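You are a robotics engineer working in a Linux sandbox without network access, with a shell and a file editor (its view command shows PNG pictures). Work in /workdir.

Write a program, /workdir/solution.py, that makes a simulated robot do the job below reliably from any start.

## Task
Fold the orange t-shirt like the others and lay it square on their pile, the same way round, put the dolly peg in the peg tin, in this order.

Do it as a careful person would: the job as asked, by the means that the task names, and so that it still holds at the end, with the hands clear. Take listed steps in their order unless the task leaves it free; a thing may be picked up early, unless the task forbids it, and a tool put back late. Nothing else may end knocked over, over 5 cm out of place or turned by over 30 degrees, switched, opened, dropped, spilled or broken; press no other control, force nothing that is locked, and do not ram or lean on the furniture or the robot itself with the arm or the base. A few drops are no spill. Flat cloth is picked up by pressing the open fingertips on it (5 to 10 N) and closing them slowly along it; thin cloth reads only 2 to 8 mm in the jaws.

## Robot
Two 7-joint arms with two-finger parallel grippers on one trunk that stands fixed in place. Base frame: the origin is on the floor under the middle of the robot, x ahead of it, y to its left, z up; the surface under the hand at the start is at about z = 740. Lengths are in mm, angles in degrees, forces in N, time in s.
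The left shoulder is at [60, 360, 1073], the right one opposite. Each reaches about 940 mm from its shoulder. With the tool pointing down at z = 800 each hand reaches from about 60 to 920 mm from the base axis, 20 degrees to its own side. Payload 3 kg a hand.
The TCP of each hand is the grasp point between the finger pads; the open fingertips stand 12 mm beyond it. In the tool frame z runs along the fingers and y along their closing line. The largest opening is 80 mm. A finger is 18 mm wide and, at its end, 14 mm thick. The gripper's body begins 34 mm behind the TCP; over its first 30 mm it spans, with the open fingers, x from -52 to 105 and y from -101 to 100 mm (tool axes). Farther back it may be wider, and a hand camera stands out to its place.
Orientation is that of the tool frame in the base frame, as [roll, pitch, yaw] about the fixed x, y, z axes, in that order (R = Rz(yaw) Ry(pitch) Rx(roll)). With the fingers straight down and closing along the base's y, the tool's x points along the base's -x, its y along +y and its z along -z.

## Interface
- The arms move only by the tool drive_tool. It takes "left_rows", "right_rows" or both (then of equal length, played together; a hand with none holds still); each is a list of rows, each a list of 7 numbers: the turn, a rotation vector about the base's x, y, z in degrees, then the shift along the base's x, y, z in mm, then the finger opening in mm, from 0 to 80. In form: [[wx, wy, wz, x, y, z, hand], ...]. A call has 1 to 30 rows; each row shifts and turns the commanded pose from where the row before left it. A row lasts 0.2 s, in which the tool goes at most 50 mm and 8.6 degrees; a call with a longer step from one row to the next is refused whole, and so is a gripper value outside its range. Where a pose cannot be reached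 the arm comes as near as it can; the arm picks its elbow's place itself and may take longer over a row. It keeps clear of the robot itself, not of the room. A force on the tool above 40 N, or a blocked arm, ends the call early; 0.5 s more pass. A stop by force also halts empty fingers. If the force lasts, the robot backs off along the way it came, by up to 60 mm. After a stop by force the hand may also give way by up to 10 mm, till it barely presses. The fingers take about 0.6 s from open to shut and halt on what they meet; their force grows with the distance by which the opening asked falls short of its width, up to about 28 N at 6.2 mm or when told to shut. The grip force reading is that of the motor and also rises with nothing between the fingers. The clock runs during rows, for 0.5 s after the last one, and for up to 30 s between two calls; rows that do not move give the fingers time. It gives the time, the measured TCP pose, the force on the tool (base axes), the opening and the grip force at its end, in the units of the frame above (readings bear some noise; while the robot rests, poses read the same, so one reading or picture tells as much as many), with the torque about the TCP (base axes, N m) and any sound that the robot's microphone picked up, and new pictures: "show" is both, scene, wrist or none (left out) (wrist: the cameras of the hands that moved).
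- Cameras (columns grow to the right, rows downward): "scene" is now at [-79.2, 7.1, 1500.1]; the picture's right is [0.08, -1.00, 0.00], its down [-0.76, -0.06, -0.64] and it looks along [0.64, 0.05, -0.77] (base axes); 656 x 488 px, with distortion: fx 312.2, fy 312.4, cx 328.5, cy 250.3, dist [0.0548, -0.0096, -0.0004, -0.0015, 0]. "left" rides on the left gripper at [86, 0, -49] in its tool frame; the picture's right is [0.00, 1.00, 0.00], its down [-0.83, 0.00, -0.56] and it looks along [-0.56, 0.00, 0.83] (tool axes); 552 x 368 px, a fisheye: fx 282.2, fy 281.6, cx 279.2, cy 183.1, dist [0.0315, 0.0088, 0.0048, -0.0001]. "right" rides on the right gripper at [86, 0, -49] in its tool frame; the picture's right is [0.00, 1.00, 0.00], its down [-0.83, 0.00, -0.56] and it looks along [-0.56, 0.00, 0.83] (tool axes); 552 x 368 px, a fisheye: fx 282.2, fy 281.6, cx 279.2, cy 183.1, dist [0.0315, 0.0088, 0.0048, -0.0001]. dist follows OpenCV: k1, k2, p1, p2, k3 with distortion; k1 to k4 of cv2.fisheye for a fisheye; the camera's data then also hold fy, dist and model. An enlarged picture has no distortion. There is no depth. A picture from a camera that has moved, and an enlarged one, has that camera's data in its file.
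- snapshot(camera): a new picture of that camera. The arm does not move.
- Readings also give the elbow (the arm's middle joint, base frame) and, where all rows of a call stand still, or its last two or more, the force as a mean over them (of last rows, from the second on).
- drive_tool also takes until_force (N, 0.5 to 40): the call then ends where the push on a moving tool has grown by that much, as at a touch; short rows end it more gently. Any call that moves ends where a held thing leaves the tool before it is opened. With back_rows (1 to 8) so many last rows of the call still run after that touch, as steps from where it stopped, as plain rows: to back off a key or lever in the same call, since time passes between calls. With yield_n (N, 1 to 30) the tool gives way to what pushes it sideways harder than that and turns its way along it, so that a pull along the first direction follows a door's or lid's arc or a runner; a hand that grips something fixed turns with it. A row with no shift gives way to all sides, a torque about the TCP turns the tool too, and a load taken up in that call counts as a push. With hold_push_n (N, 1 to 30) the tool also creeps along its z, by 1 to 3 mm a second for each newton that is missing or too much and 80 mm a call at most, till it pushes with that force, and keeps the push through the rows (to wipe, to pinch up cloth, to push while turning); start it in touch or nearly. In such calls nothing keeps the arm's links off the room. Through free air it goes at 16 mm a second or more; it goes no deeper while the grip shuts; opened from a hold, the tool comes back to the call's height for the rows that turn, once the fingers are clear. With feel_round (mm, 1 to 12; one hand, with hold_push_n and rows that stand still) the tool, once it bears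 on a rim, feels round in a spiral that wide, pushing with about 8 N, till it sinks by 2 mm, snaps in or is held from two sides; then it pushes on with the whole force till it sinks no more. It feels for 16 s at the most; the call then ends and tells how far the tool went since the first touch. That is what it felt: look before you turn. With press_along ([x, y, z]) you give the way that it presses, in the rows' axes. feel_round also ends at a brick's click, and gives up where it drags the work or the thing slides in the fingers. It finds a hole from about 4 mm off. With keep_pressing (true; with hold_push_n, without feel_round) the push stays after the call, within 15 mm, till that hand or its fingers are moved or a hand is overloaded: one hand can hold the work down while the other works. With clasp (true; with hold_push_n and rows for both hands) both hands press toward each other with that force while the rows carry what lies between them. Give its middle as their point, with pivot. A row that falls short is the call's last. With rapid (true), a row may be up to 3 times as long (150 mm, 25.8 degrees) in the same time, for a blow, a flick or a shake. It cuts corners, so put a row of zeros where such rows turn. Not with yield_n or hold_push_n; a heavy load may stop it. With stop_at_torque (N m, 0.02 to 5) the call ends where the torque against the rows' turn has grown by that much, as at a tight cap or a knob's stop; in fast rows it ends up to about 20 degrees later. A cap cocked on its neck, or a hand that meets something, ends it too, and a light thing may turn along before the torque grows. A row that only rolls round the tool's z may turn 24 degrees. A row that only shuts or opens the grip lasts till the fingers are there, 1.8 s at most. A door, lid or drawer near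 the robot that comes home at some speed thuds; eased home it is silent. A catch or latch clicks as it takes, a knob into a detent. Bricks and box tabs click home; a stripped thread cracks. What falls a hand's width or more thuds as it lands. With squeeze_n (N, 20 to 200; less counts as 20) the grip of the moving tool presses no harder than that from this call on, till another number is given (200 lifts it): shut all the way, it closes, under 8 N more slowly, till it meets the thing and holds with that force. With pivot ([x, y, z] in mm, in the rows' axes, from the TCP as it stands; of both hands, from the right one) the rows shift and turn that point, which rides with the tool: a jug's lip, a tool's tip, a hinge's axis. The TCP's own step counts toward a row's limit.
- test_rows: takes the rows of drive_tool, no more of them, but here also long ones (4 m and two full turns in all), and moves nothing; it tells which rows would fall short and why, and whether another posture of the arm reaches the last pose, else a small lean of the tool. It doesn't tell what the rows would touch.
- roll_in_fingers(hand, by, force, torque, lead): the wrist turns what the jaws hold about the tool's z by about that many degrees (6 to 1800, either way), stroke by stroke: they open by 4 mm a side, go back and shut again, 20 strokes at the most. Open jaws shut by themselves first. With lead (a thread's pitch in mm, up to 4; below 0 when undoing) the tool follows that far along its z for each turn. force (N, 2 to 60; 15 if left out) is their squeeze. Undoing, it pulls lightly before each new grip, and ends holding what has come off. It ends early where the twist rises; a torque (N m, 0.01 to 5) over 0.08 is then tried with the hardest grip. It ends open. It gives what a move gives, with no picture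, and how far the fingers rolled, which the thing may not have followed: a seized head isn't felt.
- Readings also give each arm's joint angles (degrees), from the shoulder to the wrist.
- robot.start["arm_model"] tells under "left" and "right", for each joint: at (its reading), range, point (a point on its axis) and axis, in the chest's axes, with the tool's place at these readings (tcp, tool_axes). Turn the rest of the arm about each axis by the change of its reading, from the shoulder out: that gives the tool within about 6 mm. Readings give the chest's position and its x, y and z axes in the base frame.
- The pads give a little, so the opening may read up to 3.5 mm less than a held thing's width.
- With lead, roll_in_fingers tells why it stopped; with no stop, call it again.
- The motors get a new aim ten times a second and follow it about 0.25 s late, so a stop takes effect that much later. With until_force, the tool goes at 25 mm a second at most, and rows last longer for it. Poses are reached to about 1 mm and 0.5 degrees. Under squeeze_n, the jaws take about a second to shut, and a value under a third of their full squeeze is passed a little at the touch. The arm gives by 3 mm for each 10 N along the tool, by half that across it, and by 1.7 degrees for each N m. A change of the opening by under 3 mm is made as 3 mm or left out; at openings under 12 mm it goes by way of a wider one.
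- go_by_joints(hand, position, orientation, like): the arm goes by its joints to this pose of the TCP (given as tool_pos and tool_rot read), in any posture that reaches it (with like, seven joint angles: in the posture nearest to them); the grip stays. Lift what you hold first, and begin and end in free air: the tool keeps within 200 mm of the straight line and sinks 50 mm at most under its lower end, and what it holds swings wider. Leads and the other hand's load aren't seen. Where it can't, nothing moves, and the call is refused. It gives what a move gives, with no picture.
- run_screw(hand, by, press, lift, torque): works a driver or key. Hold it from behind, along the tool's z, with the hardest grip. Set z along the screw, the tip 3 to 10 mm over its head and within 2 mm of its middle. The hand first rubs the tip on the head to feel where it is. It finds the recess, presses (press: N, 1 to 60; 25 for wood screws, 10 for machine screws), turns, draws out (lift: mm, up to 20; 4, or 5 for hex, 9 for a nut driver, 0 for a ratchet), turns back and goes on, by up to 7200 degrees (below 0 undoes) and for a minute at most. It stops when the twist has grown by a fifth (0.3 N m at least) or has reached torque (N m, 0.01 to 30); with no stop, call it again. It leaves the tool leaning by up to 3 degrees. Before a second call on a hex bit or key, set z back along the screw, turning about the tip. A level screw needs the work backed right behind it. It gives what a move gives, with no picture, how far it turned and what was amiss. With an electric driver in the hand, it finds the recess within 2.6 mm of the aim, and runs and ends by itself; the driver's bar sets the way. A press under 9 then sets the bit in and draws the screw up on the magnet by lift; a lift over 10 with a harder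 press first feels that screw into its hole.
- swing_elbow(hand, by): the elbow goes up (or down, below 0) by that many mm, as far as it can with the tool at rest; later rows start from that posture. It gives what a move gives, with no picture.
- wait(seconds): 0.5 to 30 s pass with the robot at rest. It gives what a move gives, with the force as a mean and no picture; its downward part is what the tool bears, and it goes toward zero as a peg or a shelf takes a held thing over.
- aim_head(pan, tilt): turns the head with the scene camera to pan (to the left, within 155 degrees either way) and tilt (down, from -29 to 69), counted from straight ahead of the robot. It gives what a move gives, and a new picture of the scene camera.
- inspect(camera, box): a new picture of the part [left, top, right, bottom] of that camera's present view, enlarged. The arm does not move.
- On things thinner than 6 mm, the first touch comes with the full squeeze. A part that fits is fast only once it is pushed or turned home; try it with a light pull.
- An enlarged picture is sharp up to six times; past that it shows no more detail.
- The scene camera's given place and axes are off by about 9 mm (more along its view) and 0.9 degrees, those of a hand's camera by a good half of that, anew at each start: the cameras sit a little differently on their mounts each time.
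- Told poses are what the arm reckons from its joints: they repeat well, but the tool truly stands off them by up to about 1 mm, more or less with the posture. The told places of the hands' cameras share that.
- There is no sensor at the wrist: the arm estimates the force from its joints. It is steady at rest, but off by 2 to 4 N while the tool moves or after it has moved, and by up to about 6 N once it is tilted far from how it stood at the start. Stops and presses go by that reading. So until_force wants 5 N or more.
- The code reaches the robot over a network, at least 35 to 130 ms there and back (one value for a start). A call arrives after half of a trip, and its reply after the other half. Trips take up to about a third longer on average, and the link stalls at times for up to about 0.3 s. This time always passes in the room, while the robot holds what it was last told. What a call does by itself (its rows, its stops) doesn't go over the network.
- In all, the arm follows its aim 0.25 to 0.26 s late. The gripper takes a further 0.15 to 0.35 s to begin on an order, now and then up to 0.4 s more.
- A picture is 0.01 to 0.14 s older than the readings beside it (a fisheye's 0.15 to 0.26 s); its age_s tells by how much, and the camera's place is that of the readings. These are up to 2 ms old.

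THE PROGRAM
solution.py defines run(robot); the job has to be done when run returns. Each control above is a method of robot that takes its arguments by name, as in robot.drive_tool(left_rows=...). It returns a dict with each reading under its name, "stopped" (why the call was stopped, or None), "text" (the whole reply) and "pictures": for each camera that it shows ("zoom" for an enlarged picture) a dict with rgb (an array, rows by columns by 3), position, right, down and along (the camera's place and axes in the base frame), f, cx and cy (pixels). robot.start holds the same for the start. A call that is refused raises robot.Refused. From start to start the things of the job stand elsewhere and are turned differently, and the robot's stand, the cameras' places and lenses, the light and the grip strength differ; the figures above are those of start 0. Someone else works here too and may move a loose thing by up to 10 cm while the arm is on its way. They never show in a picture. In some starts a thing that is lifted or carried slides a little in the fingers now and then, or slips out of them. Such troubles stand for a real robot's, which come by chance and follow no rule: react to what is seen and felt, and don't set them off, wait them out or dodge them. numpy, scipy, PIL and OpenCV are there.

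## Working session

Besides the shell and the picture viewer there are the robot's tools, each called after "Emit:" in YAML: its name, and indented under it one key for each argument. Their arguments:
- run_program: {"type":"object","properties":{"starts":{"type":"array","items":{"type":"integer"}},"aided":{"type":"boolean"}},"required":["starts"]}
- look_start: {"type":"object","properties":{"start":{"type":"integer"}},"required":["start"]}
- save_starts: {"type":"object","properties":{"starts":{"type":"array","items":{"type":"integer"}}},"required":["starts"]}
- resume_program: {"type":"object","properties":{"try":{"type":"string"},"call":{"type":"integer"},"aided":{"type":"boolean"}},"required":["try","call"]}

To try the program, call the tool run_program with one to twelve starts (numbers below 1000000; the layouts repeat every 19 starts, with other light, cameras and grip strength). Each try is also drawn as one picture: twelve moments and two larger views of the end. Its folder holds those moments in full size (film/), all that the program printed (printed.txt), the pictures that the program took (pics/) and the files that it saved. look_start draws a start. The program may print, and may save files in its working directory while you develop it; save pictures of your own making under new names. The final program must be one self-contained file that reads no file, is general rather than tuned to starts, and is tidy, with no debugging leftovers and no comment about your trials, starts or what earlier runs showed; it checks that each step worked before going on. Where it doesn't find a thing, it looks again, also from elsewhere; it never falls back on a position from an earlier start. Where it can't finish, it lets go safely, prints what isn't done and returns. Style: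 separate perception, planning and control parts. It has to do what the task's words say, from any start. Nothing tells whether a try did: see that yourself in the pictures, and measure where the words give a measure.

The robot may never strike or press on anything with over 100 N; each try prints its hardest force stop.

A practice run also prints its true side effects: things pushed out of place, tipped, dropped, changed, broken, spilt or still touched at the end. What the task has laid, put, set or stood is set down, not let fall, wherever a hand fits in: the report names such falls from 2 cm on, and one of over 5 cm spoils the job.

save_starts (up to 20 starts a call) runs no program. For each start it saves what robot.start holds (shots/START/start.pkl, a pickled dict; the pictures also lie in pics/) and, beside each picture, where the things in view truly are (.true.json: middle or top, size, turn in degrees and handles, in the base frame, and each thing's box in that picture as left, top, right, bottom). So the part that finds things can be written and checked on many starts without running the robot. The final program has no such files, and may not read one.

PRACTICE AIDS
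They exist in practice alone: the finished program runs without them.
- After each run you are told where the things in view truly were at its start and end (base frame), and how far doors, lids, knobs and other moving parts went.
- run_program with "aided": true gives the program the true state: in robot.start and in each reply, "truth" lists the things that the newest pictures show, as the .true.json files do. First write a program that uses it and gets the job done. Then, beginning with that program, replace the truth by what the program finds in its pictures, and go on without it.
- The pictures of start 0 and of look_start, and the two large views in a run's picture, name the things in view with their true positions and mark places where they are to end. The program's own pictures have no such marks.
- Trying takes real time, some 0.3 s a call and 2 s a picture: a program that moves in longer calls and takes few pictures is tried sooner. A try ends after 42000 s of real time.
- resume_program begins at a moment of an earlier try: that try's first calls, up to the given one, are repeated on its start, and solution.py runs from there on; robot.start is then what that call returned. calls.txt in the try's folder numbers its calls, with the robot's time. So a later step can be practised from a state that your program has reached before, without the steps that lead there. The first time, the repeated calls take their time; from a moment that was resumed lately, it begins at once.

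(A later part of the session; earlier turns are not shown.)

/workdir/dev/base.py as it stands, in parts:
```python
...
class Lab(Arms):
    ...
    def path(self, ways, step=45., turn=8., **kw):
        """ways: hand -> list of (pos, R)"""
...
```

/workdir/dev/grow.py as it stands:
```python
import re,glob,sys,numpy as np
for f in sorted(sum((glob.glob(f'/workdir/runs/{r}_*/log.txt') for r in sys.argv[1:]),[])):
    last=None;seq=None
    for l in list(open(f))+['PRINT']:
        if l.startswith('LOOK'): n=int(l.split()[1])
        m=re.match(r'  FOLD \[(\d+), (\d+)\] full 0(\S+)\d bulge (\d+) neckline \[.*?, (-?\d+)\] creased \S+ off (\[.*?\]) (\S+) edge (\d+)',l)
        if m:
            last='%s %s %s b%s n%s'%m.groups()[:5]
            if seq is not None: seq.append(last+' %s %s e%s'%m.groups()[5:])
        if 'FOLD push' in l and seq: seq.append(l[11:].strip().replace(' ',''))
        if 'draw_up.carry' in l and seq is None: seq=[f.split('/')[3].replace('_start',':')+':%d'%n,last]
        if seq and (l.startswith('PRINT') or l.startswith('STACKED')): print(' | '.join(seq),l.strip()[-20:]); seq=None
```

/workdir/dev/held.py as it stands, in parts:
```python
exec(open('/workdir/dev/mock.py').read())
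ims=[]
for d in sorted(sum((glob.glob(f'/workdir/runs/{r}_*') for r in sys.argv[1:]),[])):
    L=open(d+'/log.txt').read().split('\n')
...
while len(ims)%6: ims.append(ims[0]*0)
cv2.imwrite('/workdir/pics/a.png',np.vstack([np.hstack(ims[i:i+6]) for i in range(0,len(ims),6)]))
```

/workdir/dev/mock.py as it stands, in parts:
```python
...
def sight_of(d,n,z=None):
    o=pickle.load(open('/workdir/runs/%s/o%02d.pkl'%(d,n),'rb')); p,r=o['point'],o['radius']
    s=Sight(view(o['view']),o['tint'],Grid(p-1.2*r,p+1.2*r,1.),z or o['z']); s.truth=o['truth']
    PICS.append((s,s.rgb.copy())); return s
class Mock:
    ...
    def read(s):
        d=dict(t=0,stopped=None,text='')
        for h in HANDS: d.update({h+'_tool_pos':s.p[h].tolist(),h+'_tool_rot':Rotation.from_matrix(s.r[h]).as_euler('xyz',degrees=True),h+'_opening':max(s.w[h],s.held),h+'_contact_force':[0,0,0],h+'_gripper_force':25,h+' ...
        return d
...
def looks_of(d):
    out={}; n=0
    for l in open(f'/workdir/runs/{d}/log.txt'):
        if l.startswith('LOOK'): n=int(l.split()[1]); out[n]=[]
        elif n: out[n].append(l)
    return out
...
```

Emit:
run_program:
  starts: [285,286,287,288,289,290,292,293,294,297,301,302]
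  aided: true

```text
start 285: the program ran to its end; ended at 454 s after 204 calls; force stops 0; side effects: none; picture: runs/041_start285/film.png
truly, at the start (base frame, mm): orange t-shirt middle [475.0, 360.0, 770.0], its own corners (two of the hem, then the upper outer ends) [[449.0, 379.0, 746.0], [436.0, 357.0, 746.0], [477.0, 269.0, 745.0], [394.0, 445.0, 745.0]], the middle of its top edge [497.0, 403.0, 745.0], 25% lying open; dolly peg middle [739.0, 318.0, 748.0], turned -33.0 degrees; peg tin top [719.0, -389.0, 744.0], turned -93.0 degrees; shallow laundry basket middle [461.0, 349.0, 765.0], turned -97.0 degrees; blue two-by-two brick middle [483.0, 601.0, 752.0], turned 87.0 degrees; yellow two-by-two brick middle [366.0, 569.0, 752.0], turned 94.0 degrees; clear blue two-by-two brick middle [486.0, 664.0, 752.0], turned -94.0 degrees; blue two-by-four brick middle [364.0, 646.0, 752.0], turned -91.0 degrees; red two-by-four brick middle [546.0, 704.0, 752.0], turned 91.0 degrees; black two-by-two brick middle [482.0, 723.0, 752.0], turned 94.0 degrees; yellow two-by-two brick middle [426.0, 721.0, 752.0], turned -92.0 degrees; yellow two-by-two brick middle [364.0, 720.0, 752.0], turned 86.0 degrees; leaflet middle [986.0, -175.0, 873.0], turned 90.0 degrees
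truly, at the end (base frame, mm): orange t-shirt middle [417.0, -393.0, 796.0], its own corners (two of the hem, then the upper outer ends) [[499.0, -365.0, 796.0], [488.0, -430.0, 791.0], [399.0, -427.0, 792.0], [389.0, -365.0, 786.0]], the middle of its top edge [539.0, -374.0, 783.0], 27% lying open; dolly peg middle [719.0, -389.0, 752.0], turned -92.0 degrees; peg tin top [719.0, -389.0, 744.0], turned -93.0 degrees; yellow two-by-two brick middle [366.0, 569.0, 752.0], turned 94.0 degrees; blue two-by-four brick middle [364.0, 646.0, 752.0], turned -91.0 degrees; yellow two-by-two brick middle [364.0, 720.0, 752.0], turned 86.0 degrees; yellow two-by-two brick middle [426.0, 721.0, 752.0], turned -92.0 degrees; blue two-by-two brick middle [483.0, 601.0, 752.0], turned 87.0 degrees; clear blue two-by-two brick middle [486.0, 664.0, 752.0], turned -94.0 degrees; black two-by-two brick middle [482.0, 723.0, 752.0], turned 94.0 degrees; folded green t-shirt middle [442.0, -391.0, 771.0], turned -88.0 degrees; folded red t-shirt middle [452.0, -385.0, 750.0], turned -90.0 degrees; red two-by-four brick middle [546.0, 704.0, 752.0], turned 91.0 degrees; shallow laundry basket middle [461.0, 349.0, 765.0], turned -97.0 degrees; grey base plate middle [451.0, 877.0, 745.0], turned 90.0 degrees

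start 286: the program ran to its end; ended at 2238 s after 964 calls; force stops 0; side effects: none; picture: runs/041_start286/film.png
truly, at the start (base frame, mm): orange t-shirt middle [449.0, 224.0, 770.0], its own corners (two of the hem, then the upper outer ends) [[419.0, 236.0, 746.0], [412.0, 211.0, 746.0], [474.0, 137.0, 745.0], [348.0, 285.0, 745.0]], the middle of its top edge [458.0, 272.0, 745.0], 24% lying open; dolly peg middle [697.0, 243.0, 748.0], turned 25.0 degrees; peg tin top [655.0, -455.0, 744.0], turned -111.0 degrees; shallow laundry basket middle [438.0, 210.0, 765.0], turned -81.0 degrees; blue two-by-two brick middle [433.0, 451.0, 752.0], turned 87.0 degrees; clear blue two-by-two brick middle [436.0, 514.0, 752.0], turned -94.0 degrees; red two-by-four brick middle [495.0, 554.0, 752.0], turned 91.0 degrees; yellow two-by-two brick middle [316.0, 420.0, 752.0], turned 94.0 degrees; peg tin middle [655.0, -455.0, 755.0], turned -111.0 degrees; black two-by-two brick middle [432.0, 573.0, 752.0], turned 94.0 degrees; blue two-by-four brick middle [314.0, 496.0, 752.0], turned -91.0 degrees; yellow two-by-two brick middle [376.0, 571.0, 752.0], turned -92.0 degrees; leaflet middle [936.0, -325.0, 873.0], turned 90.0 degrees; leaflet middle [723.0, 665.0, 873.0], turned -90.0 degrees
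truly, at the end (base frame, mm): orange t-shirt middle [632.0, -106.0, 756.0], its own corners (two of the hem, then the upper outer ends) [[703.0, -76.0, 756.0], [714.0, -123.0, 755.0], [568.0, -89.0, 747.0], [617.0, -36.0, 758.0]], the middle of its top edge [752.0, -87.0, 746.0], 28% lying open; dolly peg middle [656.0, -452.0, 752.0], turned -111.0 degrees; peg tin top [655.0, -455.0, 744.0], turned -111.0 degrees; yellow two-by-two brick middle [314.0, 570.0, 752.0], turned 86.0 degrees; yellow two-by-two brick middle [376.0, 571.0, 752.0], turned -92.0 degrees; folded green t-shirt middle [400.0, -507.0, 771.0], turned -93.0 degrees; blue two-by-four brick middle [314.0, 496.0, 752.0], turned -91.0 degrees; black two-by-two brick middle [432.0, 573.0, 752.0], turned 94.0 degrees; folded red t-shirt middle [410.0, -506.0, 750.0], turned -95.0 degrees; clear blue two-by-two brick middle [436.0, 514.0, 752.0], turned -94.0 degrees; grey base plate middle [401.0, 727.0, 745.0], turned 90.0 degrees; yellow two-by-two brick middle [316.0, 420.0, 752.0], turned 94.0 degrees; blue two-by-two brick middle [433.0, 451.0, 752.0], turned 87.0 degrees; red two-by-four brick middle [495.0, 554.0, 752.0], turned 91.0 degrees
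Setback: the shirt is not folded neatly: its size is wrong, something sticks out
Setback: the orange shirt is not in sight
Setback: a hand does not get to its place
Setback: the shirt is not folded neatly: its size is wrong, something sticks out
Setback: the shirt is not folded neatly: its size is wrong, something sticks out
Setback: the shirt is not folded neatly: its size is wrong
Setback: the shirt is not folded neatly: its size is wrong
Not done: the orange shirt does not lie neatly folded on the pile

start 287: the program ran to its end; ended at 1441 s after 624 calls; force stops 0; side effects: none; picture: runs/041_start287/film.png
truly, at the start (base frame, mm): orange t-shirt middle [596.0, 415.0, 770.0], its own corners (two of the hem, then the upper outer ends) [[568.0, 432.0, 746.0], [556.0, 409.0, 746.0], [604.0, 325.0, 745.0], [508.0, 494.0, 745.0]], the middle of its top edge [614.0, 460.0, 745.0], 25% lying open; dolly peg middle [740.0, 235.0, 748.0], turned -168.0 degrees; peg tin top [815.0, -405.0, 744.0], turned -77.0 degrees; shallow laundry basket middle [582.0, 403.0, 765.0], turned -93.0 degrees; yellow two-by-two brick middle [466.0, 570.0, 752.0], turned 94.0 degrees; folded green t-shirt middle [545.0, -406.0, 771.0], turned -93.0 degrees; folded red t-shirt middle [555.0, -405.0, 750.0], turned -95.0 degrees; blue two-by-two brick middle [583.0, 601.0, 752.0], turned 87.0 degrees; blue two-by-four brick middle [464.0, 646.0, 752.0], turned -91.0 degrees; clear blue two-by-two brick middle [586.0, 664.0, 752.0], turned -94.0 degrees
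truly, at the end (base frame, mm): orange t-shirt middle [521.0, -411.0, 794.0], its own corners (two of the hem, then the upper outer ends) [[619.0, -383.0, 791.0], [603.0, -453.0, 787.0], [520.0, -380.0, 790.0], [500.0, -433.0, 790.0]], the middle of its top edge [636.0, -415.0, 783.0], 27% lying open; dolly peg middle [813.0, -406.0, 752.0], turned -77.0 degrees; peg tin top [815.0, -405.0, 744.0], turned -77.0 degrees; yellow two-by-two brick middle [466.0, 570.0, 752.0], turned 94.0 degrees; blue two-by-four brick middle [464.0, 646.0, 752.0], turned -91.0 degrees; yellow two-by-two brick middle [464.0, 721.0, 752.0], turned 86.0 degrees; yellow two-by-two brick middle [526.0, 721.0, 752.0], turned -92.0 degrees; blue two-by-two brick middle [583.0, 601.0, 752.0], turned 87.0 degrees; clear blue two-by-two brick middle [586.0, 664.0, 752.0], turned -94.0 degrees; folded green t-shirt middle [545.0, -406.0, 771.0], turned -93.0 degrees; black two-by-two brick middle [582.0, 723.0, 752.0], turned 94.0 degrees; folded red t-shirt middle [555.0, -405.0, 750.0], turned -95.0 degrees
Setback: stopped in row 10 (left hand): the arm was blocked (arm near the other arm); the commanded pose is now the measured one
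Setback: the shirt is not folded neatly: its collar is not in the middle
Setback: the orange shirt is not in sight
Setback: the shirt is not folded neatly: something sticks out

start 288: the program ran to its end; ended at 384 s after 175 calls; force stops 0; side effects: none; picture: runs/041_start288/film.png
truly, at the start (base frame, mm): orange t-shirt middle [499.0, 87.0, 770.0], its own corners (two of the hem, then the upper outer ends) [[468.0, 99.0, 746.0], [461.0, 74.0, 746.0], [523.0, 0.0, 745.0], [397.0, 148.0, 745.0]], the middle of its top edge [508.0, 134.0, 745.0], 25% lying open; dolly peg middle [774.0, 2.0, 748.0], turned -132.0 degrees; peg tin top [744.0, -639.0, 744.0], turned -110.0 degrees; shallow laundry basket middle [488.0, 72.0, 765.0], turned -82.0 degrees; blue two-by-two brick middle [483.0, 301.0, 752.0], turned 87.0 degrees; peg tin middle [744.0, -639.0, 755.0], turned -110.0 degrees
truly, at the end (base frame, mm): orange t-shirt middle [426.0, -729.0, 795.0], its own corners (two of the hem, then the upper outer ends) [[498.0, -691.0, 789.0], [511.0, -737.0, 793.0], [405.0, -722.0, 787.0], [427.0, -763.0, 795.0]], the middle of its top edge [547.0, -719.0, 783.0], 28% lying open; dolly peg middle [745.0, -638.0, 752.0], turned -109.0 degrees; peg tin top [744.0, -639.0, 744.0], turned -110.0 degrees; folded green t-shirt middle [446.0, -722.0, 771.0], turned -88.0 degrees; grey base plate middle [451.0, 577.0, 745.0], turned 90.0 degrees; yellow two-by-two brick middle [364.0, 420.0, 752.0], turned 86.0 degrees; folded red t-shirt middle [456.0, -718.0, 750.0], turned -91.0 degrees; yellow two-by-two brick middle [426.0, 421.0, 752.0], turned -92.0 degrees; black two-by-two brick middle [482.0, 423.0, 752.0], turned 94.0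 degrees; blue two-by-four brick middle [364.0, 346.0, 752.0], turned -91.0 degrees; clear blue two-by-two brick middle [486.0, 364.0, 752.0], turned -94.0 degrees; red two-by-four brick middle [546.0, 404.0, 752.0], turned 91.0 degrees

start 289: the program ran to its end; ended at 370 s after 175 calls; force stops 0; side effects: none; picture: runs/041_start289/film.png
truly, at the start (base frame, mm): orange t-shirt middle [424.0, 53.0, 770.0], its own corners (two of the hem, then the upper outer ends) [[396.0, 70.0, 746.0], [385.0, 47.0, 746.0], [434.0, -36.0, 745.0], [335.0, 131.0, 745.0]], the middle of its top edge [441.0, 99.0, 745.0], 25% lying open; dolly peg middle [650.0, -79.0, 748.0], turned -1.0 degrees; peg tin top [698.0, -648.0, 744.0], turned -93.0 degrees; shallow laundry basket middle [411.0, 41.0, 765.0], turned -91.0 degrees; blue two-by-two brick middle [433.0, 251.0, 752.0], turned 87.0 degrees; yellow two-by-two brick middle [316.0, 220.0, 752.0], turned 94.0 degrees; clear blue two-by-two brick middle [436.0, 314.0, 752.0], turned -94.0 degrees; blue two-by-four brick middle [314.0, 296.0, 752.0], turned -91.0 degrees; red two-by-four brick middle [495.0, 354.0, 752.0], turned 91.0 degrees; black two-by-two brick middle [432.0, 373.0, 752.0], turned 94.0 degrees; yellow two-by-two brick middle [376.0, 371.0, 752.0], turned -92.0 degrees
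truly, at the end (base frame, mm): orange t-shirt middle [383.0, -749.0, 796.0], its own corners (two of the hem, then the upper outer ends) [[455.0, -738.0, 793.0], [472.0, -802.0, 789.0], [376.0, -729.0, 787.0], [384.0, -795.0, 796.0]], the middle of its top edge [501.0, -736.0, 783.0], 26% lying open; dolly peg middle [698.0, -650.0, 752.0], turned -93.0 degrees; peg tin top [698.0, -648.0, 744.0], turned -93.0 degrees; folded green t-shirt middle [401.0, -739.0, 771.0], turned -87.0 degrees; grey base plate middle [401.0, 527.0, 745.0], turned 90.0 degrees; folded red t-shirt middle [412.0, -734.0, 750.0], turned -89.0 degrees; yellow two-by-two brick middle [314.0, 370.0, 752.0], turned 86.0 degrees; yellow two-by-two brick middle [376.0, 371.0, 752.0], turned -92.0 degrees; black two-by-two brick middle [432.0, 373.0, 752.0], turned 94.0 degrees; blue two-by-four brick middle [314.0, 296.0, 752.0], turned -91.0 degrees; red two-by-four brick middle [495.0, 354.0, 752.0], turned 91.0 degrees; clear blue two-by-two brick middle [436.0, 314.0, 752.0], turned -94.0 degrees

start 290: the program ran to its end; ended at 1087 s after 487 calls; force stops 1, the hardest at 47 N; side effects: none; picture: runs/041_start290/film.png
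truly, at the start (base frame, mm): orange t-shirt middle [421.0, 205.0, 770.0], its own corners (two of the hem, then the upper outer ends) [[396.0, 225.0, 746.0], [382.0, 204.0, 746.0], [420.0, 115.0, 745.0], [343.0, 293.0, 745.0]], the middle of its top edge [444.0, 248.0, 745.0], 24% lying open; dolly peg middle [602.0, 137.0, 748.0], turned -119.0 degrees; peg tin top [629.0, -454.0, 744.0], turned -100.0 degrees; shallow laundry basket middle [407.0, 195.0, 765.0], turned -99.0 degrees; blue two-by-two brick middle [433.0, 451.0, 752.0], turned 87.0 degrees; peg tin middle [629.0, -454.0, 755.0], turned -100.0 degrees; clear blue two-by-two brick middle [436.0, 514.0, 752.0], turned -94.0 degrees; yellow two-by-two brick middle [316.0, 420.0, 752.0], turned 94.0 degrees; red two-by-four brick middle [495.0, 554.0, 752.0], turned 91.0 degrees; leaflet middle [936.0, -325.0, 873.0], turned 90.0 degrees; black two-by-two brick middle [432.0, 573.0, 752.0], turned 94.0 degrees; blue two-by-four brick middle [314.0, 496.0, 752.0], turned -91.0 degrees
truly, at the end (base frame, mm): orange t-shirt middle [386.0, -560.0, 796.0], its own corners (two of the hem, then the upper outer ends) [[477.0, -533.0, 790.0], [471.0, -579.0, 787.0], [353.0, -559.0, 787.0], [351.0, -503.0, 798.0]], the middle of its top edge [507.0, -566.0, 786.0], 27% lying open; dolly peg middle [631.0, -455.0, 752.0], turned -101.0 degrees; peg tin top [629.0, -454.0, 744.0], turned -100.0 degrees; folded green t-shirt middle [399.0, -563.0, 771.0], turned -92.0 degrees; yellow two-by-two brick middle [314.0, 570.0, 752.0], turned 86.0 degrees; yellow two-by-two brick middle [376.0, 571.0, 752.0], turned -92.0 degrees; blue two-by-four brick middle [314.0, 496.0, 752.0], turned -91.0 degrees;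 folded red t-shirt middle [409.0, -562.0, 750.0], turned -95.0 degrees; black two-by-two brick middle [432.0, 573.0, 752.0], turned 94.0 degrees; clear blue two-by-two brick middle [436.0, 514.0, 752.0], turned -94.0 degrees; grey base plate middle [401.0, 727.0, 745.0], turned 90.0 degrees; yellow two-by-two brick middle [316.0, 420.0, 752.0], turned 94.0 degrees; blue two-by-two brick middle [433.0, 451.0, 752.0], turned 87.0 degrees; red two-by-four brick middle [495.0, 554.0, 752.0], turned 91.0 degrees
Setback: the shirt's sides are not folded in straight
Setback: what was held has slipped out of the fingers
Setback: the shirt is not folded neatly: its size is wrong
Setback: stopped in row 8 (right hand): the force on the tool passed its limit at 47 N (the readings are from after the stop); the commanded pose is now the measured one

start 292: the program ran to its end; ended at 464 s after 217 calls; force stops 0; side effects: none; picture: runs/041_start292/film.png
truly, at the start (base frame, mm): orange t-shirt middle [542.0, 218.0, 770.0], its own corners (two of the hem, then the upper outer ends) [[512.0, 230.0, 746.0], [504.0, 205.0, 746.0], [566.0, 131.0, 745.0], [441.0, 280.0, 745.0]], the middle of its top edge [551.0, 265.0, 745.0], 25% lying open; dolly peg middle [803.0, 256.0, 748.0], turned -41.0 degrees; peg tin top [763.0, -512.0, 744.0], turned -63.0 degrees; shallow laundry basket middle [531.0, 204.0, 765.0], turned -82.0 degrees; yellow two-by-two brick middle [416.0, 420.0, 752.0], turned 94.0 degrees; blue two-by-two brick middle [533.0, 451.0, 752.0], turned 87.0 degrees; clear blue two-by-two brick middle [536.0, 514.0, 752.0], turned -94.0 degrees; blue two-by-four brick middle [414.0, 496.0, 752.0], turned -91.0 degrees; red two-by-four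 brick middle [595.0, 554.0, 752.0], turned 91.0 degrees; black two-by-two brick middle [532.0, 573.0, 752.0], turned 94.0 degrees; yellow two-by-two brick middle [476.0, 571.0, 752.0], turned -92.0 degrees; folded green t-shirt middle [496.0, -548.0, 771.0], turned -85.0 degrees; peg tin middle [763.0, -512.0, 755.0], turned -63.0 degrees
truly, at the end (base frame, mm): orange t-shirt middle [476.0, -556.0, 794.0], its own corners (two of the hem, then the upper outer ends) [[552.0, -514.0, 790.0], [564.0, -566.0, 792.0], [458.0, -529.0, 787.0], [472.0, -577.0, 792.0]], the middle of its top edge [597.0, -555.0, 783.0], 28% lying open; dolly peg middle [762.0, -513.0, 752.0], turned -63.0 degrees; peg tin top [763.0, -512.0, 744.0], turned -63.0 degrees; yellow two-by-two brick middle [414.0, 571.0, 752.0], turned 86.0 degrees; blue two-by-four brick middle [414.0, 496.0, 752.0], turned -91.0 degrees; folded green t-shirt middle [495.0, -549.0, 771.0], turned -85.0 degrees; yellow two-by-two brick middle [476.0, 571.0, 752.0], turned -92.0 degrees; folded red t-shirt middle [508.0, -541.0, 750.0], turned -88.0 degrees; yellow two-by-two brick middle [416.0, 420.0, 752.0], turned 94.0 degrees; black two-by-two brick middle [532.0, 573.0, 752.0], turned 94.0 degrees; grey base plate middle [501.0, 727.0, 745.0], turned 90.0 degrees; clear blue two-by-two brick middle [536.0, 514.0, 752.0], turned -94.0 degrees; blue two-by-two brick middle [533.0, 451.0, 752.0], turned 87.0 degrees; red two-by-four brick middle [595.0, 554.0, 752.0], turned 91.0 degrees
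Setback: stopped in row 1 (left hand): the arm was blocked (arm near the other arm); the commanded pose is now the measured one

start 293: the program ran to its end; ended at 492 s after 238 calls; force stops 0; side effects: none; picture: runs/041_start293/film.png
truly, at the start (base frame, mm): orange t-shirt middle [493.0, 348.0, 770.0], its own corners (two of the hem, then the upper outer ends) [[461.0, 349.0, 746.0], [462.0, 323.0, 746.0], [545.0, 274.0, 745.0], [378.0, 373.0, 745.0]], the middle of its top edge [487.0, 396.0, 745.0], 25% lying open; dolly peg middle [754.0, 283.0, 748.0], turned -119.0 degrees; peg tin top [771.0, -360.0, 744.0], turned -60.0 degrees; shallow laundry basket middle [488.0, 331.0, 765.0], turned -63.0 degrees; blue two-by-two brick middle [483.0, 601.0, 752.0], turned 87.0 degrees; yellow two-by-two brick middle [366.0, 570.0, 752.0], turned 94.0 degrees; clear blue two-by-two brick middle [486.0, 664.0, 752.0], turned -94.0 degrees; red two-by-four brick middle [545.0, 704.0, 752.0], turned 91.0 degrees; blue two-by-four brick middle [364.0, 646.0, 752.0], turned -91.0 degrees; black two-by-two brick middle [482.0, 723.0, 752.0], turned 94.0 degrees; yellow two-by-two brick middle [426.0, 721.0, 752.0], turned -92.0 degrees; yellow two-by-two brick middle [364.0, 721.0, 752.0], turned 86.0 degrees
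truly, at the end (base frame, mm): orange t-shirt middle [430.0, -370.0, 794.0], its own corners (two of the hem, then the upper outer ends) [[494.0, -350.0, 790.0], [509.0, -403.0, 790.0], [435.0, -318.0, 791.0], [456.0, -411.0, 794.0]], the middle of its top edge [550.0, -365.0, 783.0], 28% lying open; dolly peg middle [770.0, -361.0, 752.0], turned -60.0 degrees; peg tin top [771.0, -360.0, 744.0], turned -60.0 degrees; yellow two-by-two brick middle [366.0, 570.0, 752.0], turned 94.0 degrees; blue two-by-four brick middle [364.0, 646.0, 752.0], turned -91.0 degrees; yellow two-by-two brick middle [364.0, 721.0, 752.0], turned 86.0 degrees; yellow two-by-two brick middle [426.0, 721.0, 752.0], turned -92.0 degrees; blue two-by-two brick middle [483.0, 601.0, 752.0], turned 87.0 degrees; clear blue two-by-two brick middle [486.0, 664.0, 752.0], turned -94.0 degrees; black two-by-two brick middle [482.0, 723.0, 752.0], turned 94.0 degrees; folded green t-shirt middle [446.0, -371.0, 771.0], turned -90.0 degrees; red two-by-four brick middle [545.0, 704.0, 752.0], turned 91.0 degrees; folded red t-shirt middle [456.0, -368.0, 750.0], turned -92.0 degrees; grey base plate middle [451.0, 877.0, 745.0], turned 90.0 degrees
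Setback: stopped in row 9 (left hand): the arm was blocked (arm near the other arm); the commanded pose is now the measured one
Setback: what was held has slipped out of the fingers

start 294: the program ran to its end; ended at 457 s after 215 calls; force stops 0; side effects: none; picture: runs/041_start294/film.png
truly, at the start (base frame, mm): orange t-shirt middle [500.0, 490.0, 770.0], its own corners (two of the hem, then the upper outer ends) [[467.0, 490.0, 746.0], [469.0, 464.0, 746.0], [553.0, 417.0, 745.0], [383.0, 512.0, 745.0]], the middle of its top edge [492.0, 537.0, 745.0], 25% lying open; dolly peg middle [718.0, 358.0, 748.0], turned 101.0 degrees; peg tin top [659.0, -276.0, 744.0], turned -54.0 degrees; shallow laundry basket middle [494.0, 472.0, 765.0], turned -61.0 degrees; yellow two-by-two brick middle [316.0, 669.0, 752.0], turned 94.0 degrees; blue two-by-two brick middle [433.0, 701.0, 752.0], turned 87.0 degrees; clear blue two-by-two brick middle [436.0, 764.0, 752.0], turned -94.0 degrees; blue two-by-four brick middle [314.0, 746.0, 752.0], turned -91.0 degrees; red two-by-four brick middle [496.0, 804.0, 752.0], turned 91.0 degrees; yellow two-by-two brick middle [376.0, 821.0, 752.0], turned -92.0 degrees; black two-by-two brick middle [432.0, 823.0, 752.0], turned 94.0 degrees; leaflet middle [936.0, -75.0, 873.0], turned 90.0 degrees; peg tin middle [659.0, -276.0, 755.0], turned -54.0 degrees; yellow two-by-two brick middle [314.0, 820.0, 752.0], turned 86.0 degrees
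truly, at the end (base frame, mm): orange t-shirt middle [373.0, -287.0, 796.0], its own corners (two of the hem, then the upper outer ends) [[457.0, -281.0, 791.0], [454.0, -322.0, 790.0], [358.0, -257.0, 786.0], [407.0, -234.0, 795.0]], the middle of its top edge [478.0, -313.0, 786.0], 25% lying open; dolly peg middle [659.0, -276.0, 752.0], turned 126.0 degrees; peg tin top [659.0, -276.0, 744.0], turned -54.0 degrees; yellow two-by-two brick middle [316.0, 669.0, 752.0], turned 94.0 degrees; blue two-by-four brick middle [314.0, 746.0, 752.0], turned -91.0 degrees; blue two-by-two brick middle [433.0, 701.0, 752.0], turned 87.0 degrees; clear blue two-by-two brick middle [436.0, 764.0, 752.0], turned -94.0 degrees; yellow two-by-two brick middle [314.0, 820.0, 752.0], turned 86.0 degrees; shallow laundry basket middle [494.0, 472.0, 765.0], turned -61.0 degrees; yellow two-by-two brick middle [376.0, 821.0, 752.0], turned -92.0 degrees; black two-by-two brick middle [432.0, 823.0, 752.0], turned 94.0 degrees; red two-by-four brick middle [496.0, 804.0, 752.0], turned 91.0 degrees; folded green t-shirt middle [393.0, -287.0, 771.0], turned -91.0 degrees

start 297: the program ran to its end; ended at 446 s after 204 calls; force stops 0; side effects: none; picture: runs/041_start297/film.png
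truly, at the start (base frame, mm): orange t-shirt middle [469.0, 449.0, 770.0], its own corners (two of the hem, then the upper outer ends) [[437.0, 456.0, 746.0], [434.0, 430.0, 746.0], [508.0, 367.0, 745.0], [359.0, 492.0, 745.0]], the middle of its top edge [470.0, 497.0, 745.0], 25% lying open; dolly peg middle [714.0, 369.0, 748.0], turned -75.0 degrees; peg tin top [672.0, -351.0, 744.0], turned -73.0 degrees; shallow laundry basket middle [460.0, 433.0, 765.0], turned -72.0 degrees; blue two-by-two brick middle [433.0, 651.0, 752.0], turned 87.0 degrees; yellow two-by-two brick middle [316.0, 619.0, 752.0], turned 94.0 degrees; clear blue two-by-two brick middle [436.0, 714.0, 752.0], turned -94.0 degrees; blue two-by-four brick middle [314.0, 696.0, 752.0], turned -91.0 degrees; red two-by-four brick middle [496.0, 754.0, 752.0], turned 91.0 degrees
truly, at the end (base frame, mm): orange t-shirt middle [374.0, -367.0, 794.0], its own corners (two of the hem, then the upper outer ends) [[458.0, -352.0, 791.0], [457.0, -401.0, 790.0], [366.0, -323.0, 789.0], [379.0, -421.0, 795.0]], the middle of its top edge [504.0, -374.0, 783.0], 28% lying open; dolly peg middle [673.0, -346.0, 752.0], turned -71.0 degrees; peg tin top [672.0, -351.0, 744.0], turned -73.0 degrees; yellow two-by-two brick middle [316.0, 619.0, 752.0], turned 94.0 degrees; blue two-by-four brick middle [314.0, 696.0, 752.0], turned -91.0 degrees; blue two-by-two brick middle [433.0, 651.0, 752.0], turned 87.0 degrees; yellow two-by-two brick middle [314.0, 770.0, 752.0], turned 86.0 degrees; clear blue two-by-two brick middle [436.0, 714.0, 752.0], turned -94.0 degrees; yellow two-by-two brick middle [376.0, 771.0, 752.0], turned -92.0 degrees; black two-by-two brick middle [432.0, 773.0, 752.0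], turned 94.0 degrees; folded green t-shirt middle [405.0, -365.0, 771.0], turned -89.0 degrees; shallow laundry basket middle [460.0, 433.0, 765.0], turned -72.0 degrees; red two-by-four brick middle [496.0, 754.0, 752.0], turned 91.0 degrees; folded red t-shirt middle [415.0, -361.0, 750.0], turned -91.0 degrees

start 301: the program ran to its end; ended at 430 s after 200 calls; force stops 0; side effects: none; picture: runs/041_start301/film.png
truly, at the start (base frame, mm): orange t-shirt middle [451.0, 109.0, 770.0], its own corners (two of the hem, then the upper outer ends) [[434.0, 137.0, 746.0], [413.0, 121.0, 746.0], [419.0, 25.0, 745.0], [406.0, 219.0, 745.0]], the middle of its top edge [487.0, 142.0, 745.0], 25% lying open; dolly peg middle [722.0, 54.0, 748.0], turned -114.0 degrees; peg tin top [653.0, -534.0, 744.0], turned -114.0 degrees; blue two-by-two brick middle [433.0, 351.0, 752.0], turned 87.0 degrees; shallow laundry basket middle [434.0, 104.0, 765.0], turned -118.0 degrees; peg tin middle [653.0, -534.0, 755.0], turned -114.0 degrees; red two-by-four brick middle [495.0, 454.0, 752.0], turned 91.0 degrees; clear blue two-by-two brick middle [436.0, 414.0, 752.0], turned -94.0 degrees; leaflet middle [723.0, 565.0, 873.0], turned -90.0 degrees
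truly, at the end (base frame, mm): orange t-shirt middle [362.0, -661.0, 795.0], its own corners (two of the hem, then the upper outer ends) [[449.0, -631.0, 791.0], [450.0, -696.0, 793.0], [358.0, -612.0, 790.0], [365.0, -700.0, 797.0]], the middle of its top edge [475.0, -674.0, 783.0], 27% lying open; dolly peg middle [656.0, -536.0, 752.0], turned -117.0 degrees; peg tin top [655.0, -536.0, 744.0], turned -116.0 degrees; folded green t-shirt middle [388.0, -663.0, 771.0], turned -90.0 degrees; folded red t-shirt middle [398.0, -659.0, 750.0], turned -92.0 degrees; grey base plate middle [401.0, 627.0, 745.0], turned 90.0 degrees; yellow two-by-two brick middle [314.0, 470.0, 752.0], turned 86.0 degrees; yellow two-by-two brick middle [376.0, 471.0, 752.0], turned -92.0 degrees; black two-by-two brick middle [432.0, 473.0, 752.0], turned 94.0 degrees; blue two-by-four brick middle [314.0, 396.0, 752.0], turned -91.0 degrees; clear blue two-by-two brick middle [436.0, 414.0, 752.0], turned -94.0 degrees; red two-by-four brick middle [495.0, 454.0, 752.0], turned 91.0 degrees; yellow two-by-two brick middle [316.0, 320.0, 752.0], turned 94.0 degrees; blue two-by-two brick middle [433.0, 351.0, 752.0], turned 87.0 degrees

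start 302: the program ran to its end; ended at 2218 s after 903 calls; force stops 0; side effects: none; picture: runs/041_start302/film.png
truly, at the start (base frame, mm): orange t-shirt middle [417.0, 445.0, 770.0], its own corners (two of the hem, then the upper outer ends) [[390.0, 463.0, 746.0], [378.0, 440.0, 746.0], [422.0, 355.0, 745.0], [331.0, 526.0, 745.0]], the middle of its top edge [436.0, 489.0, 745.0], 25% lying open; dolly peg middle [681.0, 451.0, 748.0], turned -121.0 degrees; peg tin top [669.0, -223.0, 744.0], turned -60.0 degrees; shallow laundry basket middle [403.0, 433.0, 765.0], turned -94.0 degrees; blue two-by-two brick middle [433.0, 701.0, 752.0], turned 87.0 degrees; yellow two-by-two brick middle [316.0, 669.0, 752.0], turned 94.0 degrees; clear blue two-by-two brick middle [436.0, 764.0, 752.0], turned -94.0 degrees; blue two-by-four brick middle [314.0, 746.0, 752.0], turned -91.0 degrees; red two-by-four brick middle [496.0, 804.0, 752.0], turned 91.0 degrees; black two-by-two brick middle [432.0, 823.0, 752.0], turned 94.0 degrees; yellow two-by-two brick middle [376.0, 821.0, 752.0], turned -92.0 degrees; yellow two-by-two brick middle [314.0, 820.0, 752.0], turned 86.0 degrees; folded green t-shirt middle [393.0, -282.0, 771.0], turned -86.0 degrees; peg tin middle [669.0, -223.0, 755.0], turned -60.0 degrees; folded red t-shirt middle [405.0, -275.0, 750.0], turned -89.0 degrees
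truly, at the end (base frame, mm): orange t-shirt middle [519.0, 99.0, 749.0], its own corners (two of the hem, then the upper outer ends) [[730.0, 183.0, 749.0], [732.0, 99.0, 748.0], [433.0, 82.0, 757.0], [449.0, 198.0, 764.0]], the middle of its top edge [324.0, 69.0, 742.0], 52% lying open; dolly peg middle [669.0, -223.0, 752.0], turned -60.0 degrees; peg tin top [669.0, -223.0, 744.0], turned -60.0 degrees; yellow two-by-two brick middle [316.0, 669.0, 752.0], turned 94.0 degrees; blue two-by-four brick middle [314.0, 746.0, 752.0], turned -91.0 degrees; blue two-by-two brick middle [433.0, 701.0, 752.0], turned 87.0 degrees; shallow laundry basket middle [403.0, 433.0, 765.0], turned -94.0 degrees; clear blue two-by-two brick middle [436.0, 764.0, 752.0], turned -94.0 degrees; yellow two-by-two brick middle [314.0, 820.0, 752.0], turned 86.0 degrees; yellow two-by-two brick middle [376.0, 821.0, 752.0], turned -92.0 degrees; black two-by-two brick middle [432.0, 823.0, 752.0], turned 94.0 degrees; red two-by-four brick middle [496.0, 804.0, 752.0], turned 91.0 degrees; folded green t-shirt middle [393.0, -282.0, 771.0], turned -86.0 degrees
Setback: the shirt is not folded neatly: its collar is not in the middle
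Setback: the shirt is not folded neatly: its size is wrong, it is not square, something sticks out
Setback: the orange shirt is not in sight
Setback: what was held has slipped out of the fingers
Setback: the shirt is not folded neatly: its size is wrong, it is not square, something sticks out, its collar is not in the middle
Setback: what was held has slipped out of the fingers
Setback: the shirt's sides are not folded in straight
Not done: the orange shirt does not lie neatly folded on the pile
```

```bash
cd /workdir; cp -r src /tmp/src_041; python dev/grow.py 041; python dev/story.py 041 286 287 290 302; python dev/sleeves.py 041; python dev/half2.py 041 | head -18
```

```text
041:285:13 | 235 188 .89 b3 n2 | 228 198 .85 b7 n8 [0, 0] 2.8 e16 | [-64,-71][-23,9] | 226 195 .87 b6 n4 [-6, -1] -0.7 e12 | [-89,53][9,6] STACKED
041:286:13 | 231 195 .89 b7 n-14 | 215 222 .85 b16 n-20 [4, 7] 1.9 e32 | [-58,-75][-28,10] | 222 218 .86 b13 n-20 [-7, 9] -6.1 e39 | [-78,68][13,-1] | 223 219 .84 b17 n-24 [-7, 8] -1.8 e31 | [-75,68][11,-1] something sticks out
041:286:39 | 226 195 .88 b6 n-4 | 223 206 .84 b10 n-8 [-1, -7] -0.0 e21 | [-63,-81][-12,12] | 222 211 .83 b17 n-16 [-3, -11] 0.7 e29 | [-85,48][1,9] something sticks out
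041:287:13 | 226 184 .85 b6 n-6 | 213 192 .87 b4 n-24 [-1, 3] 1.8 e13 | [-68,-63][-16,8] | 220 192 .87 b5 n-26 [-9, 3] 0.1 e11 | [-78,60][10,-3] is not in the middle
041:287:49 | 222 184 .91 b4 n-6 | 223 189 .88 b7 n-4 [-1, -4] 4.0 e17 | [-69,-76][-13,14] | 228 185 .89 b3 n-6 [-5, -3] 2.7 e15 | [-89,50][8,9] STACKED
041:288:13 | 231 195 .86 b8 n2 | 231 200 .87 b7 n-4 [1, -3] -0.6 e15 | [-72,-72][-4,3] STACKED
041:289:13 | 225 185 .90 b4 n0 | 221 193 .86 b8 n0 [-3, -5] -1.1 e15 | [-69,-65][-8,6] STACKED
041:290:39 | 212 190 .91 b2 n-4 | 218 197 .89 b4 n-6 [4, 0] -0.4 e11 | [-62,-63][-9,-3] STACKED
041:292:13 | 227 194 .88 b5 n-14 | 223 201 .87 b7 n-18 [2, -1] 0.8 e13 | [-70,-70][-14,4] | 224 202 .88 b4 n-20 [0, -2] -1.1 e15 | [-81,55][3,2] STACKED
041:293:13 | 228 190 .87 b4 n14 | 227 192 .85 b9 n2 [3, 1] -3.4 e15 | [-73,-58][-11,-9] | 229 189 .87 b5 n0 [0, 2] -3.8 e15 | [-79,-57][-5,-10] STACKED
041:294:13 | 230 183 .84 b4 n-2 | 223 188 .82 b10 n-8 [4, 0] -3.4 e13 | [-64,-59][-22,-3] | 216 185 .89 b4 n-24 [-6, 1] -1.6 e8 | [-79,-58][-6,-4] STACKED
041:297:13 | 238 193 .86 b9 n4 | 227 194 .86 b11 n-6 [3, -4] 2.9 e18 | [-66,-78][-19,10] | 228 190 .89 b6 n-10 [-8, 0] -2.5 e18 | [-91,-61][6,-6] STACKED
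041:301:14 | 228 191 .89 b2 n2 | 221 196 .85 b11 n-14 [-2, 3] 0.5 e14 | [-64,-64][-21,1] | 217 195 .89 b4 n-18 [-8, 2] -1.9 e14 | [-81,-59][-4,-4] STACKED
k s flat tipx tip tx ty swivel w z hem0 | 40 120 200 300 380 48
1 (0, 195) (-50, 10) 7 [180 108 174 100 -17  41   4  35  90  87  94  90  95  95] [ 4 12 10 15 19]
1 (215, 260) (20, 30) 2 [212 116 226 100  24  38   3  34  90  93  96  98  96  92] [8 7 6 6 0]
1 (215, 260) (30, 38) 14 [242 131 225 116  32  41   3  35  94  80  82  83  84  84] [ 5  6  8 10 12]
2 (0, 195) (10, 20) 2 [218 126 179 112  14 -38   4  36  93  78  92  99  97  94] [ 4  1  4 10 10]
2 (195, 215) (20, 30) 2 [223 125 200 112  27 -16   3  35  85  75  84  86  85  84] [2 1 0 2 0]
2 (195, 215) (30, 38) 7 [240 132 210 117  32 -17   3  35  83  81  84  85  84  82] [5 3 6 6 6]
2 (215, 260) (30, 38) 11 [244 131 223 116  32 -19   3  35  83  84  87  88  87  82] [6 6 6 6 4]
16
width          mean  182.2 sd   9.5  corr necky  0.46  corr neck_off_rel -0.03
neck_in_strip  mean   -0.8 sd   7.7  corr necky -0.45  corr neck_off_rel  0.85
neck_off_mid   mean   -1.4 sd   5.2  corr necky -0.06  corr neck_off_rel  0.78
dw             mean   -1.5 sd   2.6  corr necky  0.09  corr neck_off_rel  0.01
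dw_end         mean    0.1 sd   0.8  corr necky -0.03  corr neck_off_rel -0.34
dx             mean    4.4 sd   7.4  corr necky -0.48  corr neck_off_rel -0.56
cuffs          mean   20.6 sd  19.6  corr necky  0.01  corr neck_off_rel  0.10
rel_y          mean    6.8 sd   5.8  corr necky -0.05  corr neck_off_rel -0.27
neck_off_rel   mean   -2.2 sd   6.4  corr necky -0.09  corr neck_off_rel  1.00
hem_shift      mean    2.0 sd  11.3  corr necky -0.42  corr neck_off_rel  0.20
L              mean  229.9 sd   9.8  corr necky -0.21  corr neck_off_rel  0.35
W              mean  198.2 sd  16.9  corr necky  0.43  corr neck_off_rel  0.02
full           mean    0.9 sd   0.0  corr necky  0.09  corr neck_off_rel  0.29
bulge          mean   10.0 sd   6.9  corr necky -0.02  corr neck_off_rel -0.18
neckx          mean  107.5 sd   6.7  corr necky  0.15  corr neck_off_rel  0.14
necky          mean   -2.4 sd  11.6  corr necky  1.00  corr neck_off_rel -0.09
est err [4.04 1.67 1.86] [3.67 4.55 4.5 ]Traceback (most recent call last):
  File "/workdir/dev/story.py", line 13, in <module>
    if who.endswith('pinch.pinch') and float(re.findall(r' w([\d.]+)',l)[0])<30: w={'take_tip':'tip','pinch_both':'both','turn_over':'flap','draw_up':'up','fetch':'fp'}[who.split('.')[0]]+'/'.join(re.findall(r' w([\d.]+)',l))
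                                                                                   ~~~~~~~~~~~~~~~~~~~~~~~~~~~~~~~~~~~~~~~~~~~~~~~~~~~~~~~~~~~~~~~~~~~~~~~~~~~~~~~~~~~~~^^^^^^^^^^^^^^^^^^^
KeyError: 'grab'
```

```bash
cd /workdir && cat dev/pick.py; cat > dev/ends.py <<'EOF'
exec(open('/workdir/dev/mock.py').read())
ims=[]
for d in sorted(sum((glob.glob(f'/workdir/runs/{r}_*') for r in sys.argv[1:]),[])):
    d=os.path.basename(d); L=looks_of(d)
    for n,ls in L.items():
        if 'STACKED\n' in ls:
            s=sight_of(d,n); im=s.rgb.transpose(1,0,2)[::-1,::-1,::-1][80:400,80:400].copy()
            cv2.putText(im,d[-3:],(5,18),0,.6,(255,255,255),2); ims.append(im)
while len(ims)%5: ims.append(ims[0]*0)
cv2.imwrite('/workdir/pics/a.png',np.vstack([np.hstack(ims[i:i+5]) for i in range(0,len(ims),5)]))
EOF
python dev/ends.py 041
```

```text
import sys,glob,cv2,numpy as np
# pick.py width cols crop run:start:n,n,n ...   (n may be a-b)
w,cols,crop=int(sys.argv[1]),int(sys.argv[2]),float(sys.argv[3]); ims=[]
for a in sys.argv[4:]:
    run,st,ns=a.split(':')
    fs=sorted(glob.glob(f'runs/{int(run):03d}_start{st}/o*.jpg'),key=lambda f:int(f.split('/o')[-1][:-4]))
    idx=[]
    for n in ns.split(','):
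        if n.startswith('-'): idx+=list(range(max(len(fs)+int(n),0),len(fs)))
        elif '-' in n: idx+=list(range(int(n.split('-')[0])-1,int(n.split('-')[1])))
        else: idx.append(int(n)-1)
    for i in idx:
        if i>=len(fs): ims.append(np.zeros((w,w,3),np.uint8)); continue
        im=cv2.imread(fs[i]); n=int(len(im)*crop); im=cv2.resize(im[n:len(im)-n,n:len(im)-n],(w,w),interpolation=cv2.INTER_AREA)
        lab=f'{run}:{st}:{i+1}'
        cv2.putText(im,lab,(3,12),0,0.42,(0,0,0),3);cv2.putText(im,lab,(3,12),0,0.42,(255,255,255),1); ims.append(im)
while len(ims)%cols: ims.append(np.zeros((w,w,3),np.uint8))
cv2.imwrite('pics/a.png',np.vstack([np.hstack(ims[i:i+cols]) for i in range(0,len(ims),cols)]))
```

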